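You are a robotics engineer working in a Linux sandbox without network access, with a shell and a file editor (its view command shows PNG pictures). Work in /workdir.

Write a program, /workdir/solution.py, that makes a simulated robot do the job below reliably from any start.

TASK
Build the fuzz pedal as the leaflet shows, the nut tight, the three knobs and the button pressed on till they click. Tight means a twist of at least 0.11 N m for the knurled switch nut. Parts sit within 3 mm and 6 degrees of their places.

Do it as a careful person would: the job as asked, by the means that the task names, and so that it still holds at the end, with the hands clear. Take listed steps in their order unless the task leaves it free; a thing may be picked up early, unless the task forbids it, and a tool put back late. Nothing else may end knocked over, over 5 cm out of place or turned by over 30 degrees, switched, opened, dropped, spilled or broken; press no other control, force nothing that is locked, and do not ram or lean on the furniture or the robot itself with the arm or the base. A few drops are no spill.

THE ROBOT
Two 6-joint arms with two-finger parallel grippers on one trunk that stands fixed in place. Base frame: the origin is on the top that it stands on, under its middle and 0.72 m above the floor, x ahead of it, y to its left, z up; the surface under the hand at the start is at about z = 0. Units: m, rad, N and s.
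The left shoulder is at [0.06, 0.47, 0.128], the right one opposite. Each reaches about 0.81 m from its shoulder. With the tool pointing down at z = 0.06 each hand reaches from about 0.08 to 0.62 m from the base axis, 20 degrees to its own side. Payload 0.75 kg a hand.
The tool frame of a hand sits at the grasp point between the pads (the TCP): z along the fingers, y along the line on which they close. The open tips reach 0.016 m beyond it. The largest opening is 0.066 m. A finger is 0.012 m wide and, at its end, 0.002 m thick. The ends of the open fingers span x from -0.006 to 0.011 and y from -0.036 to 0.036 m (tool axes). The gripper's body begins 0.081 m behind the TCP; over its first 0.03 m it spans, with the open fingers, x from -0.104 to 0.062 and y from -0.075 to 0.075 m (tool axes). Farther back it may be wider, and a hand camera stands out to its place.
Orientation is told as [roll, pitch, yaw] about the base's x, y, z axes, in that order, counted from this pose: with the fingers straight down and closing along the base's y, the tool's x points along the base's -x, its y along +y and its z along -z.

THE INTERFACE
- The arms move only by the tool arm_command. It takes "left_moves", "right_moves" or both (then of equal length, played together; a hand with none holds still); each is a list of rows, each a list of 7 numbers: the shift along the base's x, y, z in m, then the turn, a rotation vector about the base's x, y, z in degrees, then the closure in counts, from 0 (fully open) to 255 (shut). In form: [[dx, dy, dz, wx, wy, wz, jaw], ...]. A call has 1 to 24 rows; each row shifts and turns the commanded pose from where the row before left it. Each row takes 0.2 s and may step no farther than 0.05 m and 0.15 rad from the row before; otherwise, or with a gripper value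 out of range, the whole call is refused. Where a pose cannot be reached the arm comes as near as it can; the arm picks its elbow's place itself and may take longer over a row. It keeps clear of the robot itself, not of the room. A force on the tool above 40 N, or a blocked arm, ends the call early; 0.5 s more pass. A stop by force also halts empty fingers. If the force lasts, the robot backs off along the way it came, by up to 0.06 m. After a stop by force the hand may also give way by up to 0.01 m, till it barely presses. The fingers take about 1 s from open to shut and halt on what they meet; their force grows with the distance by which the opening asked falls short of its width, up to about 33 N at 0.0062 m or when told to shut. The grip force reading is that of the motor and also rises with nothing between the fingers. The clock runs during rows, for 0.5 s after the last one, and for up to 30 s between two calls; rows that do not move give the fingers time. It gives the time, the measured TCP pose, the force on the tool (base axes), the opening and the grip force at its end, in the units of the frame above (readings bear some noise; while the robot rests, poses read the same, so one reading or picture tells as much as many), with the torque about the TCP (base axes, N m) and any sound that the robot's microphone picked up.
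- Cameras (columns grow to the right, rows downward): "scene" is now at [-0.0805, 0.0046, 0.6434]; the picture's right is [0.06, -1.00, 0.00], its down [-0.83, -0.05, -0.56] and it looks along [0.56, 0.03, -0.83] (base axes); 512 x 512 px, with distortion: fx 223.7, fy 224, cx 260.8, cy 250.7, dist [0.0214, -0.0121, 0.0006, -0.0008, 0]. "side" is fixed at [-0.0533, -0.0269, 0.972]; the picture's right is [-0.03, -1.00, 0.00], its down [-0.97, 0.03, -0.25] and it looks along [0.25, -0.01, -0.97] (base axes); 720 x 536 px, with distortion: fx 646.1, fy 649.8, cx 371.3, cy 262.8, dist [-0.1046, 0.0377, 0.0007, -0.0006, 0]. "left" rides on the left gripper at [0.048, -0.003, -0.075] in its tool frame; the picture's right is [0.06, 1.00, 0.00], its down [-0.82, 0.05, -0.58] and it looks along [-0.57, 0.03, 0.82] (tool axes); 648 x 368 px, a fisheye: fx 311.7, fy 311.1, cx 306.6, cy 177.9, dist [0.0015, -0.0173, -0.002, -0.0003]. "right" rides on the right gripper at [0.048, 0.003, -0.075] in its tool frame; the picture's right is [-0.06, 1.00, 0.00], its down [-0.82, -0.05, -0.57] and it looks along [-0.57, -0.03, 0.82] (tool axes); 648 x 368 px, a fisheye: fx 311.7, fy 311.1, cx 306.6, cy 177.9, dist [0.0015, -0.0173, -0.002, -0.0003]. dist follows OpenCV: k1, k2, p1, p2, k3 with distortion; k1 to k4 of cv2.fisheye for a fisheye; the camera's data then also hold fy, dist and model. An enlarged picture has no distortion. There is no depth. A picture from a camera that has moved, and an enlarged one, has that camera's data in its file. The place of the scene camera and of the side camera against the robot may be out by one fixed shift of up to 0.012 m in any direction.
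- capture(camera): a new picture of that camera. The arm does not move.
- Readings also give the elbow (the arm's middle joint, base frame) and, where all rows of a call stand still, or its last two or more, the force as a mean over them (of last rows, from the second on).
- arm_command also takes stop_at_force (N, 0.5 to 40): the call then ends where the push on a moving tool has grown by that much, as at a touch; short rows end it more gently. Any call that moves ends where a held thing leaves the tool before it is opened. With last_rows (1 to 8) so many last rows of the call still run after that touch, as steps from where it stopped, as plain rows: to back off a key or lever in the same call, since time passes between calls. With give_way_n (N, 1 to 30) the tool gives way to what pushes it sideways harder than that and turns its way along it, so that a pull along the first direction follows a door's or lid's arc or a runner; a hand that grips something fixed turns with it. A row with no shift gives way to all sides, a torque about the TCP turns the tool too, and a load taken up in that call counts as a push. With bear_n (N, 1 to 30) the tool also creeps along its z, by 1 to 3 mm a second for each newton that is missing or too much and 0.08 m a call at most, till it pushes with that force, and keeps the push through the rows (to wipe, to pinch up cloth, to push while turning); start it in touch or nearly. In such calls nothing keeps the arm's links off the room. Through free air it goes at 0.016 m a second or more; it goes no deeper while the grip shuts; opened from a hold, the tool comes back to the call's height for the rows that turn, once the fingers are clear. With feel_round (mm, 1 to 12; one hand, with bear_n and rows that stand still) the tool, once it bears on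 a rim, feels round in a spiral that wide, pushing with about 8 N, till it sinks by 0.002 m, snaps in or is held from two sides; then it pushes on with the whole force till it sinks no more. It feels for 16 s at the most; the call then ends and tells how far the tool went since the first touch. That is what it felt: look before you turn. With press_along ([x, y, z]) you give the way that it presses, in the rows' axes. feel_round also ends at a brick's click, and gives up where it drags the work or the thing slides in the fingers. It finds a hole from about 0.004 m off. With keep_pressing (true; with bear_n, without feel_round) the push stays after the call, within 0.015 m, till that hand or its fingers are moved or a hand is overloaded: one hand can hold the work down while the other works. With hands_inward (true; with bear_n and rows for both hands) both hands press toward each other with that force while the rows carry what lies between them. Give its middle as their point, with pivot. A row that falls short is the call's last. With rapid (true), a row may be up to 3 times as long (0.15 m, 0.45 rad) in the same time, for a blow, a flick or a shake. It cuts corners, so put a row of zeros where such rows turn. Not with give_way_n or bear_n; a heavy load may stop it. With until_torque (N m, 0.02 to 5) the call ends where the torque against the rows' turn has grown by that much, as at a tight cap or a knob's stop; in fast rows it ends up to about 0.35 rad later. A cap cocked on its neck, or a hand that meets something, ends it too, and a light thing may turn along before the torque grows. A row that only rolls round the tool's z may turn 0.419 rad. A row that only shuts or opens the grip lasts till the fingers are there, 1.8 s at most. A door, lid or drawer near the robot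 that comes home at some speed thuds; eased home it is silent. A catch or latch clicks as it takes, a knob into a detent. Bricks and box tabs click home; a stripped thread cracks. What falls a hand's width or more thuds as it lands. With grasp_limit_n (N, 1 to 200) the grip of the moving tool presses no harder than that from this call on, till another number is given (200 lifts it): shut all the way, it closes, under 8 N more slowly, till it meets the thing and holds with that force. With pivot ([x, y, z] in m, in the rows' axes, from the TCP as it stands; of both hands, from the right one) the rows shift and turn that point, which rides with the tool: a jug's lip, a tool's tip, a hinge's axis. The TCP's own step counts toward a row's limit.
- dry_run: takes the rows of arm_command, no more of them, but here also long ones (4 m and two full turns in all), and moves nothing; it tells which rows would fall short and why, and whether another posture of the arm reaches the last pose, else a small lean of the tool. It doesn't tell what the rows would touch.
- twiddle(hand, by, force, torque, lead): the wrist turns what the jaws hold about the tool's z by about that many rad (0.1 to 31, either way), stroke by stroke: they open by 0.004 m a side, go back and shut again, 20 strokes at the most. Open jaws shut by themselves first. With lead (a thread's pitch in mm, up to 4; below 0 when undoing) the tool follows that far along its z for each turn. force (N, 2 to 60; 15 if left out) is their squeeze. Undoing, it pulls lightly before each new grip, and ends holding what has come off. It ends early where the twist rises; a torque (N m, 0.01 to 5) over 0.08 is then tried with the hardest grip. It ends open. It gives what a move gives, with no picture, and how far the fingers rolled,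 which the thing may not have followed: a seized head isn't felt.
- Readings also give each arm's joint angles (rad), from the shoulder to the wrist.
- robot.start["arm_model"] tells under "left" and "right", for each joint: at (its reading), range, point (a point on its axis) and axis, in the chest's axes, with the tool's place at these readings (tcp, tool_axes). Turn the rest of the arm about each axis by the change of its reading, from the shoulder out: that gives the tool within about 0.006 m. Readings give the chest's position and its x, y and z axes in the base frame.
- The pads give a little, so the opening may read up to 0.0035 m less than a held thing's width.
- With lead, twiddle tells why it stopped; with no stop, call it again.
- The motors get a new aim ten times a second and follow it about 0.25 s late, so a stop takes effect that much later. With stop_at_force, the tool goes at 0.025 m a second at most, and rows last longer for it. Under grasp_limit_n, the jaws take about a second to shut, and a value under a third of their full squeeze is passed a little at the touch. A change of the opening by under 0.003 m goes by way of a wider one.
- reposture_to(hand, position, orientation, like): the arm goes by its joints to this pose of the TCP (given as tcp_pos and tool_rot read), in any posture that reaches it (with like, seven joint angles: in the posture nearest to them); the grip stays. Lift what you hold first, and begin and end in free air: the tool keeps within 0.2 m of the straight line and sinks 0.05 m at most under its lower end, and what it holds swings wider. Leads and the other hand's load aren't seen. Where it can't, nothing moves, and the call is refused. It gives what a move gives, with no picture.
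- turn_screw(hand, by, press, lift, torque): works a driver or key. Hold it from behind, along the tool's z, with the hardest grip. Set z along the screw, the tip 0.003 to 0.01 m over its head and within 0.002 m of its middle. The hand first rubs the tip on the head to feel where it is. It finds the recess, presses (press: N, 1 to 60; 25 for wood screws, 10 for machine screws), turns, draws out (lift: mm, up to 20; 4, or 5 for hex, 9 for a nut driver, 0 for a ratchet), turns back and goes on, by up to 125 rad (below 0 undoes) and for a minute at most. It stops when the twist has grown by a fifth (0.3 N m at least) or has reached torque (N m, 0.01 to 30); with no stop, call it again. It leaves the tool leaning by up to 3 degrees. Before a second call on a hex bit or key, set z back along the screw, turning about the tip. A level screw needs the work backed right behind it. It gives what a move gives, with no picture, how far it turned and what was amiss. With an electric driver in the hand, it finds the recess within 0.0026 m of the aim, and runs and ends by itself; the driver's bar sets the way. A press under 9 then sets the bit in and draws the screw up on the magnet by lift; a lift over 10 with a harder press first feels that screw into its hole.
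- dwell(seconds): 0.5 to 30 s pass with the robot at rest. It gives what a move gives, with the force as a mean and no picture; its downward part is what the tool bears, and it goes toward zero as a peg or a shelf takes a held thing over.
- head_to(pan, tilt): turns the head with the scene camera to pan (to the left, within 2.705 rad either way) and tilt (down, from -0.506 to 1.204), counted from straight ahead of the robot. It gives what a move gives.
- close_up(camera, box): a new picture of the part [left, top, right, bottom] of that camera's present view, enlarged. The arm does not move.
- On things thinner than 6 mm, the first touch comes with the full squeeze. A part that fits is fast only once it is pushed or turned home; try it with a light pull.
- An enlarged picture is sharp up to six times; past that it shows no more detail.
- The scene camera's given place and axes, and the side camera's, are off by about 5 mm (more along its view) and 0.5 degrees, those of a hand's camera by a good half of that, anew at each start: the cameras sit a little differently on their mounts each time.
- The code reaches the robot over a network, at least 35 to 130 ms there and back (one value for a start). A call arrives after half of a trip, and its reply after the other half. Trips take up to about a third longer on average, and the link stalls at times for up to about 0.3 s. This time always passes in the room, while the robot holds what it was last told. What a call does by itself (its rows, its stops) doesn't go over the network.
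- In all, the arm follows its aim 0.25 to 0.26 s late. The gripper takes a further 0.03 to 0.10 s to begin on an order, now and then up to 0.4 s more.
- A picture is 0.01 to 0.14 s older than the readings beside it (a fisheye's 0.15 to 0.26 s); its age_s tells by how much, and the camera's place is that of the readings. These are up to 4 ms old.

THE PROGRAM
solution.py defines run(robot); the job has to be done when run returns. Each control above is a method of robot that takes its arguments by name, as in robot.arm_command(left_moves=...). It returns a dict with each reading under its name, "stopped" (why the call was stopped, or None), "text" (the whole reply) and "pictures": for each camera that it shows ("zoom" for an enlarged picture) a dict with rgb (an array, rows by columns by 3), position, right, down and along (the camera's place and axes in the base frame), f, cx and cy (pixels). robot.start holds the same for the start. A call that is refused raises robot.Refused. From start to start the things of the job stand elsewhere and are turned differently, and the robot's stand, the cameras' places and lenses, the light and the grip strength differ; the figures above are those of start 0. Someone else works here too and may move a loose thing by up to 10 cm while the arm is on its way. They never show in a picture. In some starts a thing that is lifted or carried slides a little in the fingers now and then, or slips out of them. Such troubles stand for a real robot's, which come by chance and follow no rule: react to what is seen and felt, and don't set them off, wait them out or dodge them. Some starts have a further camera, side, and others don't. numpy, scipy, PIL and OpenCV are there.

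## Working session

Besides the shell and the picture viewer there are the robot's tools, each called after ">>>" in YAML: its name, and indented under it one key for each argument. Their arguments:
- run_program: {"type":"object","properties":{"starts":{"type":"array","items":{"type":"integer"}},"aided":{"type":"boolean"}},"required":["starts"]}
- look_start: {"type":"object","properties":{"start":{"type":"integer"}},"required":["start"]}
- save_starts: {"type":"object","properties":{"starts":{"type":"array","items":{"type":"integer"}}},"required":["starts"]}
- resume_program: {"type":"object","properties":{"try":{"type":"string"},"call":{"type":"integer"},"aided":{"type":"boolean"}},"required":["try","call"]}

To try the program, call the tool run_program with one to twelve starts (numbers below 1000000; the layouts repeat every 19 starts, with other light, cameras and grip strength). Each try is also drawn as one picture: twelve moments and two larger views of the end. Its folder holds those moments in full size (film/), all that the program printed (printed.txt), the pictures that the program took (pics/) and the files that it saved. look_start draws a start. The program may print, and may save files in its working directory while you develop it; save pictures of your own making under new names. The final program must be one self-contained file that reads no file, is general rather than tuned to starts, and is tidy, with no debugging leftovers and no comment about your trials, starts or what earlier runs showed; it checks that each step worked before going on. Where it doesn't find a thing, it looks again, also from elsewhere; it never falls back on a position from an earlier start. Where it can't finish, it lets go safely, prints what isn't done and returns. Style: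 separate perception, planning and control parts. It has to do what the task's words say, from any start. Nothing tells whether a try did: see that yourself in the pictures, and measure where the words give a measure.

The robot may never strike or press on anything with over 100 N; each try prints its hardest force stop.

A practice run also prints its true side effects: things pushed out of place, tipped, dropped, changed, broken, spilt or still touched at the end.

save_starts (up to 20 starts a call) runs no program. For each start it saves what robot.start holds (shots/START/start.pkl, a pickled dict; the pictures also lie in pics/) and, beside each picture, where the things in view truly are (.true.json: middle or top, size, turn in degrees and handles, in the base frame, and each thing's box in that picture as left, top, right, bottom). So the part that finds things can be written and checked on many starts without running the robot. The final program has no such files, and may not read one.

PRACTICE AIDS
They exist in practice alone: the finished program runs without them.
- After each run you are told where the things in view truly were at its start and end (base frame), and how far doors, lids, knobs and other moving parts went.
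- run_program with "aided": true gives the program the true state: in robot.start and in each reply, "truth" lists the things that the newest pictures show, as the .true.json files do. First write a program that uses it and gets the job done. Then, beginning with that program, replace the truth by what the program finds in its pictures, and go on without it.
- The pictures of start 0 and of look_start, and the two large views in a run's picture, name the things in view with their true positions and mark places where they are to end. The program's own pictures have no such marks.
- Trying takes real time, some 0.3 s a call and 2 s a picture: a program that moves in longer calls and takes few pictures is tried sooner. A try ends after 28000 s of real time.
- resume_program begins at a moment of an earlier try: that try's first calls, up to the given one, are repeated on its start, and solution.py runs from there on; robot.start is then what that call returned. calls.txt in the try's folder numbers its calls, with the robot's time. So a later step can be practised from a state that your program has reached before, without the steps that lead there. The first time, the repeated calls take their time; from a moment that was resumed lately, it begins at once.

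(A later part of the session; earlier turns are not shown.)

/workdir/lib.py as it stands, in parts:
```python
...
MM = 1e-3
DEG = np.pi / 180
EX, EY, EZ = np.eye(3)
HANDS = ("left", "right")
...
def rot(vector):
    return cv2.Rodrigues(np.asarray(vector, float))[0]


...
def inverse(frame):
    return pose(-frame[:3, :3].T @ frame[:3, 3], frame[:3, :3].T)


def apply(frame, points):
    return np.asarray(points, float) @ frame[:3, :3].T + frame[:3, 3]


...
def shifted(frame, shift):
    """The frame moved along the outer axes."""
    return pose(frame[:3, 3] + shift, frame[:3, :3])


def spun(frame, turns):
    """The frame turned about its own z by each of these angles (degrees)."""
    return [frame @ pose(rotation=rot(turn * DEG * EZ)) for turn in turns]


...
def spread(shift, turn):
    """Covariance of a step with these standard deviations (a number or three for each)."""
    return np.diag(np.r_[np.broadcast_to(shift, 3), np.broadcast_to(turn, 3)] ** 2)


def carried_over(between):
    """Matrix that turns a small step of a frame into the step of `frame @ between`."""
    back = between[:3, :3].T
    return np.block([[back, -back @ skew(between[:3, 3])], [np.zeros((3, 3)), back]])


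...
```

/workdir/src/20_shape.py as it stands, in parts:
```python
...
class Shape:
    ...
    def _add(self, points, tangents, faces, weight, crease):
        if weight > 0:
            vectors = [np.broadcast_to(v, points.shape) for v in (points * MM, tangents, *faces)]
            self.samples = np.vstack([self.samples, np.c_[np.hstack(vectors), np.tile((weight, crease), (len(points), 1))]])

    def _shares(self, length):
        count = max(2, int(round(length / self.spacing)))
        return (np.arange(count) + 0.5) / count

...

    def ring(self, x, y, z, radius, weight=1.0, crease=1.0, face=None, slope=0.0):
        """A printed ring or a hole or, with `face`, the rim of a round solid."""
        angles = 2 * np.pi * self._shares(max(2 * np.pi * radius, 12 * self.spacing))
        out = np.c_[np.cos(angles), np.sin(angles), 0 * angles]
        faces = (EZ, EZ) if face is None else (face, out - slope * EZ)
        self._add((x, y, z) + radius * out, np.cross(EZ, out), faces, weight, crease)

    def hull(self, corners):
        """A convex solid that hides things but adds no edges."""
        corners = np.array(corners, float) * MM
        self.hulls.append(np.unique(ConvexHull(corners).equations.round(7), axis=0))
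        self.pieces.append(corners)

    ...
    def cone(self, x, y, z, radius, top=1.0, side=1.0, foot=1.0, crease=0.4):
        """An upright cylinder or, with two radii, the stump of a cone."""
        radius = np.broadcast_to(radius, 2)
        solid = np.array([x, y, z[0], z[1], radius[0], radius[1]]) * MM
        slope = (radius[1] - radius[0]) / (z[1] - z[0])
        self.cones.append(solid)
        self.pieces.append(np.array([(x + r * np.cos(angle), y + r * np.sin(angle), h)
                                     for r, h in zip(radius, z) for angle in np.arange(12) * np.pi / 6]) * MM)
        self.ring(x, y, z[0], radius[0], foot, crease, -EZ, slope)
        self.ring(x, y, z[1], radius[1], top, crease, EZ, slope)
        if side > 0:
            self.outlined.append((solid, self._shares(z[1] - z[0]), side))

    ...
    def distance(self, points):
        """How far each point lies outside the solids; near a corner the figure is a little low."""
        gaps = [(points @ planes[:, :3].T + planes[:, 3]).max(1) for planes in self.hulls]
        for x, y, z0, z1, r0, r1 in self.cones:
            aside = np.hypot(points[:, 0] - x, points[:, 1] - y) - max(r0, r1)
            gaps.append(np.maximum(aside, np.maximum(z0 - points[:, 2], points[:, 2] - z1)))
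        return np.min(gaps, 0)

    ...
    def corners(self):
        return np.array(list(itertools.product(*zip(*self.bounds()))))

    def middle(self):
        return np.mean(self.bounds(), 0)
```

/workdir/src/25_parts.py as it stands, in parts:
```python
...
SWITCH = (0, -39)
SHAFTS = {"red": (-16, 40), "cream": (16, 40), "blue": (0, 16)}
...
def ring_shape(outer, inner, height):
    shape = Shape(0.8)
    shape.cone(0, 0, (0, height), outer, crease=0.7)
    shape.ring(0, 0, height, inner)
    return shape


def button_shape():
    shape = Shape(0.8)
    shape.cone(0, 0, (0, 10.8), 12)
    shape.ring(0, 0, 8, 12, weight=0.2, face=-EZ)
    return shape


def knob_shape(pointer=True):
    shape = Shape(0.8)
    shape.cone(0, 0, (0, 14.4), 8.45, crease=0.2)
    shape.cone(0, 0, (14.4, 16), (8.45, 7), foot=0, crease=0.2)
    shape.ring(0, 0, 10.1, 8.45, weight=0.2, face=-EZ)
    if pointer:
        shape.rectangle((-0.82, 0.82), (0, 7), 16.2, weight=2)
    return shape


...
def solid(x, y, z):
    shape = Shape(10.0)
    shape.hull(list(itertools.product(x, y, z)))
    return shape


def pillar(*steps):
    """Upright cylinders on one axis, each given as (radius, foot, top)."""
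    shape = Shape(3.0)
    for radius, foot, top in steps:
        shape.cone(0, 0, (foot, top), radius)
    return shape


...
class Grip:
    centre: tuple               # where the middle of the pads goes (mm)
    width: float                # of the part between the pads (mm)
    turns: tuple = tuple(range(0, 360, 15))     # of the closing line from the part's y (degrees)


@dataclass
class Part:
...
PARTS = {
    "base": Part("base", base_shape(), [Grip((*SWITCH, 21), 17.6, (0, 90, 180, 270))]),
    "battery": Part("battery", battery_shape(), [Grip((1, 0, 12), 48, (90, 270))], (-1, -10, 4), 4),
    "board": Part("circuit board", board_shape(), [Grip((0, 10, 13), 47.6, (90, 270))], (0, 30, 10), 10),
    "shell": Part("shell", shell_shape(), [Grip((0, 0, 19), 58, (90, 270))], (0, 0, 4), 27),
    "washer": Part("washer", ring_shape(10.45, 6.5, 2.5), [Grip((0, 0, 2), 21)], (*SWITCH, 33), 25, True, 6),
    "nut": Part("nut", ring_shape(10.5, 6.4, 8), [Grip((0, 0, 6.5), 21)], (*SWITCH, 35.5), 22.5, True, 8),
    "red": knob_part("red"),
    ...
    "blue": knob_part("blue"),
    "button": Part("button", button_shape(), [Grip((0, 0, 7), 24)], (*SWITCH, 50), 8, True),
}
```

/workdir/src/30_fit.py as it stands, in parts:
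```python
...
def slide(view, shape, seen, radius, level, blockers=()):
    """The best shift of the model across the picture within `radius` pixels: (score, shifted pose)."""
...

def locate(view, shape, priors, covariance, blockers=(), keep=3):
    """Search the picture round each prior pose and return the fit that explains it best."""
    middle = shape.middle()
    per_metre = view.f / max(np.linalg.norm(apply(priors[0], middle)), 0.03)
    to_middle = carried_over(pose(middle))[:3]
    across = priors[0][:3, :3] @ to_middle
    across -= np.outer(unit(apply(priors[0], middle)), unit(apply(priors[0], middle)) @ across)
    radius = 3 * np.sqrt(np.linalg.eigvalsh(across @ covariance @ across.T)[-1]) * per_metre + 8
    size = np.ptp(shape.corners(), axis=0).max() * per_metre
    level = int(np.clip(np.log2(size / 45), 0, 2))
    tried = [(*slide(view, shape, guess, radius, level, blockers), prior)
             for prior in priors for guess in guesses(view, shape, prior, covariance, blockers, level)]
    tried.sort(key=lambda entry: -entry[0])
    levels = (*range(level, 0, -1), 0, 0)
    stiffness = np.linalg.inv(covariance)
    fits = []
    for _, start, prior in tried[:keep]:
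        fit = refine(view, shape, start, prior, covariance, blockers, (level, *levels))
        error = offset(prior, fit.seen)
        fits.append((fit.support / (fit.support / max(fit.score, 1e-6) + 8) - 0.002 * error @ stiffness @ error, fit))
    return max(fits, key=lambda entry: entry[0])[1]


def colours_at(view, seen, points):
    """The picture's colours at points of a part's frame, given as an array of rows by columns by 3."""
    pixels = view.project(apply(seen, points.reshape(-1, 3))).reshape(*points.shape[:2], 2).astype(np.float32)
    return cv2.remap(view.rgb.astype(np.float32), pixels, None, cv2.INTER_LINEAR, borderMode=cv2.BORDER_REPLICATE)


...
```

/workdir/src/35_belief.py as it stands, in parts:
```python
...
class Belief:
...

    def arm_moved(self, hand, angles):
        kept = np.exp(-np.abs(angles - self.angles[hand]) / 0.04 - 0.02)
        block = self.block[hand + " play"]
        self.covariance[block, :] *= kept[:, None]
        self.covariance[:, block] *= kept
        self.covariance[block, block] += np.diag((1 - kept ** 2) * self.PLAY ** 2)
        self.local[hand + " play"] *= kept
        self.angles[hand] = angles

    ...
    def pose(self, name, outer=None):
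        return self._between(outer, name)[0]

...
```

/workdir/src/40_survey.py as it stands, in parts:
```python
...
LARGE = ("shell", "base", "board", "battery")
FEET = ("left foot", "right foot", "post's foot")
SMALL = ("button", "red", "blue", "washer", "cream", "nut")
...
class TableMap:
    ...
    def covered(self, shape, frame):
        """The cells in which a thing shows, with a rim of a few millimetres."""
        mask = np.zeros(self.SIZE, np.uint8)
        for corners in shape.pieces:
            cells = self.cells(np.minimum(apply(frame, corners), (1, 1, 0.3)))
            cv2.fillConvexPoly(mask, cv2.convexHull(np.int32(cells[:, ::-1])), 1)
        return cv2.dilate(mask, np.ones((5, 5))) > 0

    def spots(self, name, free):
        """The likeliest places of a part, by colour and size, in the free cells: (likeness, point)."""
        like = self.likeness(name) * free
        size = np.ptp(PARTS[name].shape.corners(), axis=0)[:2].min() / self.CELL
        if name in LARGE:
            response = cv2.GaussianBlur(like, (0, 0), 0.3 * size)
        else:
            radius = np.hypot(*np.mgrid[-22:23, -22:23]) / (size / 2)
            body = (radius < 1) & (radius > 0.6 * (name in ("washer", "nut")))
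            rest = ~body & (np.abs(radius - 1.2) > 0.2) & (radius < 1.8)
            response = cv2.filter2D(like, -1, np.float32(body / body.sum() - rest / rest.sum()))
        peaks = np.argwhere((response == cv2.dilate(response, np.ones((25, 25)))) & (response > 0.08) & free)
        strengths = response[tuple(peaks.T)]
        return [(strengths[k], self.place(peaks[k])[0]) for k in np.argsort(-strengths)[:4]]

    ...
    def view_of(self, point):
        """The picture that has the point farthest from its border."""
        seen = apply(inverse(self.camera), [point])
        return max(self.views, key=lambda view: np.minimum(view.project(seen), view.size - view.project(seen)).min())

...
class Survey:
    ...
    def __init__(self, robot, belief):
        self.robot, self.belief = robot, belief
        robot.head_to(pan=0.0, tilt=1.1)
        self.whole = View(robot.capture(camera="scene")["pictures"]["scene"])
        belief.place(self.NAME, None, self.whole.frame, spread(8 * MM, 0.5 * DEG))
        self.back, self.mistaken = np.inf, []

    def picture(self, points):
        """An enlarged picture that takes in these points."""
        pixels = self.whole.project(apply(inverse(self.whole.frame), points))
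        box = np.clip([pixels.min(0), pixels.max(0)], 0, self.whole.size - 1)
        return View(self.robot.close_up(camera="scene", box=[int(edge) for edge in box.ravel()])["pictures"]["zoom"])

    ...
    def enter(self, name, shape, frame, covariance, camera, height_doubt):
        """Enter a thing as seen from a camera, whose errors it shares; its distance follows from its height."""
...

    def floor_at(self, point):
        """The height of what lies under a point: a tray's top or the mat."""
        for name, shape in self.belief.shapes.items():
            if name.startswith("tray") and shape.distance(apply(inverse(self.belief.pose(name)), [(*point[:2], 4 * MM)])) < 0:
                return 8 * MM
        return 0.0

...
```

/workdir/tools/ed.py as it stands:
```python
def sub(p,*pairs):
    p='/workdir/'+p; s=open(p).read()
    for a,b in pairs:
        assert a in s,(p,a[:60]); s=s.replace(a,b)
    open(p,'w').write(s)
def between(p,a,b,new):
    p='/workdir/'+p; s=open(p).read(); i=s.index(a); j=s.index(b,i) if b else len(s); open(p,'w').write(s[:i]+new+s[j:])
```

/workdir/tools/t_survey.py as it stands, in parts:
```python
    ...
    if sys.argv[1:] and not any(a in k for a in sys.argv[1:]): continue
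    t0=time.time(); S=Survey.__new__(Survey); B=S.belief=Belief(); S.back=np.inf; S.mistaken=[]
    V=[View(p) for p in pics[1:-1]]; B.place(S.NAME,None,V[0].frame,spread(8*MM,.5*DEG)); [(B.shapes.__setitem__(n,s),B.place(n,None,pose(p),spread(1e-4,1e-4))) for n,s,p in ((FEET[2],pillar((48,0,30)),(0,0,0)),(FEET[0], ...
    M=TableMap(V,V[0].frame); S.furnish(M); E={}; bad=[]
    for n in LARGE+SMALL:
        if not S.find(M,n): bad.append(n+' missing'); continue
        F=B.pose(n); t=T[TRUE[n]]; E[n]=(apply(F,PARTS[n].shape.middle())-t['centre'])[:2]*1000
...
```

```bash
cd /workdir && python3 - <<'E'
import sys; sys.path.insert(0,'tools')
from ed import *
# ---- shapes / parts
sub('src/20_shape.py',('''    def hull(self, corners):''','''    def bore(self, radius):
        """A hole in the middle of the underside."""
        self.ring(0, 0, 0, radius, faces=(-EZ, -EZ))

    def hull(self, corners):'''))
between('src/20_shape.py','    def ring(self','    def bore','''    def ring(self, x, y, z, radius, weight=1.0, crease=1.0, faces=(EZ, EZ), slope=0.0):
        """A printed ring or a hole or, with one face only, the rim of a round solid."""
        angles = 2 * np.pi * self._shares(max(2 * np.pi * radius, 12 * self.spacing))
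        out = np.c_[np.cos(angles), np.sin(angles), 0 * angles]
        self._add((x, y, z) + radius * out, np.cross(EZ, out), (*faces, out - slope * EZ)[:2], weight, crease)

''')
sub('src/20_shape.py',('foot, crease, -EZ, slope)','foot, crease, [-EZ], slope)'),('top, crease, EZ, slope)','top, crease, [EZ], slope)'))
sub('src/25_parts.py',('face=-EZ','faces=[-EZ]'),
('''    shape.ring(0, 0, height, inner)
''','''    shape.ring(0, 0, height, inner)
    shape.bore(inner)
'''),
('''    shape.ring(0, 0, 8, 12, weight=0.2, faces=[-EZ])
''','''    shape.ring(0, 0, 8, 12, weight=0.2, faces=[-EZ])
    shape.bore(4.3)
'''),
('''    if pointer:
''','''    shape.bore(3.3)
    if pointer:
'''),
('17.6, (0, 90, 180, 270))','17.6, (0, 180))'),
('''[Grip((0, 0, 2), 21)], (*SWITCH, 33), 25, True, 6)''','''[Grip((0, 0, 2), 21), Grip((0, 0, 4.2), 21, cost=2)],
                   (*SWITCH, 33), 25, True, 12)'''),('22.5, True, 8)','22.5, True, 9.5)'),
('''(degrees)

''','''(degrees)
    cost: float = 0.0           # how much less good it is than the best grip

'''),
('''    "button": Part("button", button_shape(), [Grip((0, 0, 7), 24)], (*SWITCH, 50), 8, True),
}
''','''    "button": Part("button", button_shape(), [Grip((0, 0, 7), 24)], (*SWITCH, 50), 8, True),
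}
RINGS = ("washer", "nut")
CLICKING = (*SHAFTS, "button")
PLAIN_KNOB = knob_shape(pointer=False)


def plain_shape(name):
    """A part's shape without what would tell how a knob is turned."""
    return PLAIN_KNOB if name in SHAFTS else PARTS[name].shape


def seat_of(name):
    return pose(np.array(PARTS[name].seat) * MM)


def resting(name, roll):
    """A part's pose on a level floor, with its middle over the origin, rolled over by so many degrees."""
    shape = PARTS[name].shape
    frame = pose(rotation=rot(roll * DEG * (EY if name == "shell" else EX)))
    return shifted(frame, -np.r_[apply(frame, shape.middle())[:2], apply(frame, shape.corners())[:, 2].min()])
'''))
# ---- fit
sub('src/30_fit.py',('''    size = np.ptp(shape.corners(), axis=0).max() * per_metre
    level = int(np.clip(np.log2(size / 45), 0, 2))
''','''    level = level_for(shape, per_metre)
'''),('''def locate(view''','''def level_for(shape, per_metre):
    """How often a picture may be halved for a search while the part stays recognisable."""
    return int(np.clip(np.log2(np.ptp(shape.corners(), axis=0).max() * per_metre / 45), 0, 2))


def locate(view'''),('''def colours_at(''','''def best_of(view, shape, candidates, reach, covariance, blockers=()):
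    """The best fit among many candidate poses, each of which may lie `reach` off across the picture."""
    per_metre = view.f / np.linalg.norm(candidates[0][:3, 3])
    slid = [slide(view, shape, seen, reach * per_metre, level_for(shape, per_metre), blockers) for seen in candidates]
    slid.sort(key=lambda entry: -entry[0])
    return max((locate(view, shape, [seen], covariance, blockers, keep=2) for _, seen in slid[:6]), key=lambda fit: fit.score)


def colours_at('''))
sub('src/35_belief.py',('''    def arm_moved(''','''    def restate(self, name, change):
        """Replace a frame by one that is fixed to it, as when a part turns out to lie the other way round."""
        block, slopes = self.block[name], carried_over(change)
        self.local[name] = self.local[name] @ change
        self.covariance[block, :] = slopes @ self.covariance[block, :]
        self.covariance[:, block] = self.covariance[:, block] @ slopes.T

    def riders(self, name):
        """The things that ride on a frame."""
        return [other for other in self.shapes if self.parent[other] == name]

    def arm_moved('''))
# ---- survey
between('src/40_survey.py','    def floor_at',None,'''    def floor_under(self, table, point, name):
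        """The height of what a part lies on if it shows at this point of the map: mat, tray or shell."""
        heights = np.arange(40, 0, -1) * MM
        sight = np.array([table.raised(point, height) for height in heights])
        inside = [shape.distance(apply(inverse(self.belief.pose(other)), sight)) < 0.5 * MM
                  for other, shape in self.belief.shapes.items()
                  if other.startswith("tray") or (other == "shell" and name in SMALL)]
        return max([0.0, *heights[np.any(inside, 0)]]) if inside else 0.0

    def free_cells(self, table, name, taken):
        """Where the map can show this part rather than one of the things named or a wrong find."""
        free = np.ones(table.SIZE, bool)
        for other in (*FEET, "leaflets", *taken):
            if other != name and other in self.belief.shapes:
                free &= ~table.covered(self.belief.shapes[other], self.belief.pose(other))
        for other, place in self.mistaken:
            if other == name:
                free &= ~table.covered(pillar((14, 0, 10)), pose(place))
        return free

    def fit_at(self, table, name, point):
        """The best fit of a part's edges at a spot of the map, however it is turned there."""
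        shape, view, back = plain_shape(name), table.view_of(point), inverse(table.camera)
        floor = self.floor_under(table, point, name) * (0.5 if name in LARGE else 2 if name == "washer" else 1)
        shows_at = {"base": 5 * MM, "board": 5 * MM}.get(name, 1.5 * shape.middle()[2])
        frame = pose(table.raised(point, floor + shows_at) * (1, 1, 0) + floor * EZ)
        tilt = {"base": 0.5, "shell": 4}.get(name, 7)
        covariance = spread(3 * MM, np.array([tilt, tilt, 3]) * DEG)
        if name in LARGE:
            candidates = [back @ turned for turned in spun(frame, range(0, 360, 8))]
            fit = best_of(view, shape, candidates, 0.3 * np.ptp(shape.corners(), axis=0).max(), covariance)
        else:
            fit = locate(view, shape, [back @ frame], covariance, keep=1)
        found = table.camera @ fit.seen if name in LARGE or fit.score > 0.5 else frame
        return fit.score, pose(table.raised(found[:3, 3], floor), found[:3, :3])

    def find(self, table, name, taken):
        """The pose at which the map shows a part, or None."""
        spots = table.spots(name, self.free_cells(table, name, taken))
        best = (0.6, None)
        for strength, point in spots:
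            if strength > 0.5 * spots[0][0] or name in SMALL:
                score, frame = self.fit_at(table, name, point)
                raised = name == "washer" and frame[2, 3] > 0       # a flat washer is laid out where fingers can take it
                merit = score + strength * (1 + raised) if name in SMALL else 1.5 * score + 0.3 * strength
                best = max(best, (merit, frame), key=lambda entry: entry[0])
        return best[1]

    def update(self, table, camera=NAME):
        """Enter the loose parts and the pedal wherever they are not yet known to be."""
        belief = self.belief
        pedal = belief.riders("base")
        placed = [name for name in belief.shapes if belief.parent[name] in ("base", *HANDS)]
        for name in (*LARGE, *SMALL):
            shows = "shell" if name == "base" and "shell" in pedal else name
            if name in placed:
                continue
            taken = [other for other in (LARGE if name in LARGE else PARTS)
                     if not (name == "base" and other in ("base", *pedal)) and belief.parent.get(other) not in HANDS]
            frame = self.find(table, shows, taken)
            if frame is None and name not in belief.shapes:
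                frame = self.find(table, shows, [other for other in taken if other not in LARGE])
            if frame is not None:
                frame = frame if shows == name else shifted(frame @ inverse(belief.local[shows]), 4 * MM * EZ)
                if name not in belief.shapes or np.hypot(*(belief.pose(name) - frame)[:2, 3]) > 0.015:
                    tilt = 1 if name == "base" else 8
                    self.enter(name, plain_shape(name), frame, spread(3.5 * MM, np.array([tilt, tilt, 4]) * DEG), camera, 4 * MM)
                    self.rough.add(name)


''')
sub('src/40_survey.py',("self.back, self.mistaken = np.inf, []","self.back = np.inf\n        self.mistaken = []      # (name, place) of finds that a closer look did not bear out\n        self.rough = set()      # the parts that no hand's camera has seen yet"),('name in ("washer", "nut")','name in RINGS'))
sub('tools/t_survey.py',("S.mistaken=[]","S.mistaken=[]; S.rough=set()"),("E={}; bad=[]","E={}; bad=[]; S.update(M)"),("if not S.find(M,n):","if n not in B.shapes:"))
E
./build.sh && python3 tools/t_survey.py
```

```text
021_start10 4s off [-1. -3.] back 7 mic [ 5. -1.] [[181, 200], [172, 131]] ['shell [3. 9.]', 'board [5. 5.]', 'red [ 1. -6.]', 'cream [ 4. -5.]']
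021_start11 4s off [-6. -6.] back 4 mic [-0.  1.] [[130, 171], [202, 182]] ['battery yaw 176 tilt 28/0', 'shell [ 2. 10.]', 'battery [9. 3.]']
021_start12 4s off [ 3. -2.] back 4 mic [ 2. -1.] [[168, 128], [179, 199]] []
021_start13 4s off [22.  8.] back 10 mic [ 7. -6.] [[169, 130], [181, 198]] ['shell [6. 3.]']
021_start14 4s off [ -3. -10.] back 5 mic [ 6. -0.] [[131, 172], [181, 201]] []
021_start15 4s off [9. 4.] back 4 mic [-2.  1.] [[170, 130], [202, 181]] ['shell [3. 7.]', 'board [ 5. -4.]']
021_start16 4s off [ 6. -9.] back 4 mic [3. 1.] [[170, 130], [198, 180]] ['shell [4. 6.]']
021_start17 4s off [  1. -13.] back 2 mic [10. -1.] [[171, 130], [179, 199]] []
021_start4 4s off [14. -7.] back 6 mic [ 2. -0.] [[199, 180], [130, 170]] ['board [5. 6.]']
021_start5 4s off [12.  1.] back 6 mic [6. 2.] [[132, 173], [183, 204]] ['board [-8. 12.]', 'battery [-6. 10.]', 'nut [ 1. -7.]']
021_start6 4s off [ 5. -9.] back 9 mic [ 9. -6.] [[181, 201], [170, 130]] ['shell [5. 7.]']
021_start9 4s off [ 2. -1.] back 4 mic [ 4. -2.] [[169, 128], [201, 180]] ['shell [4. 5.]']
```

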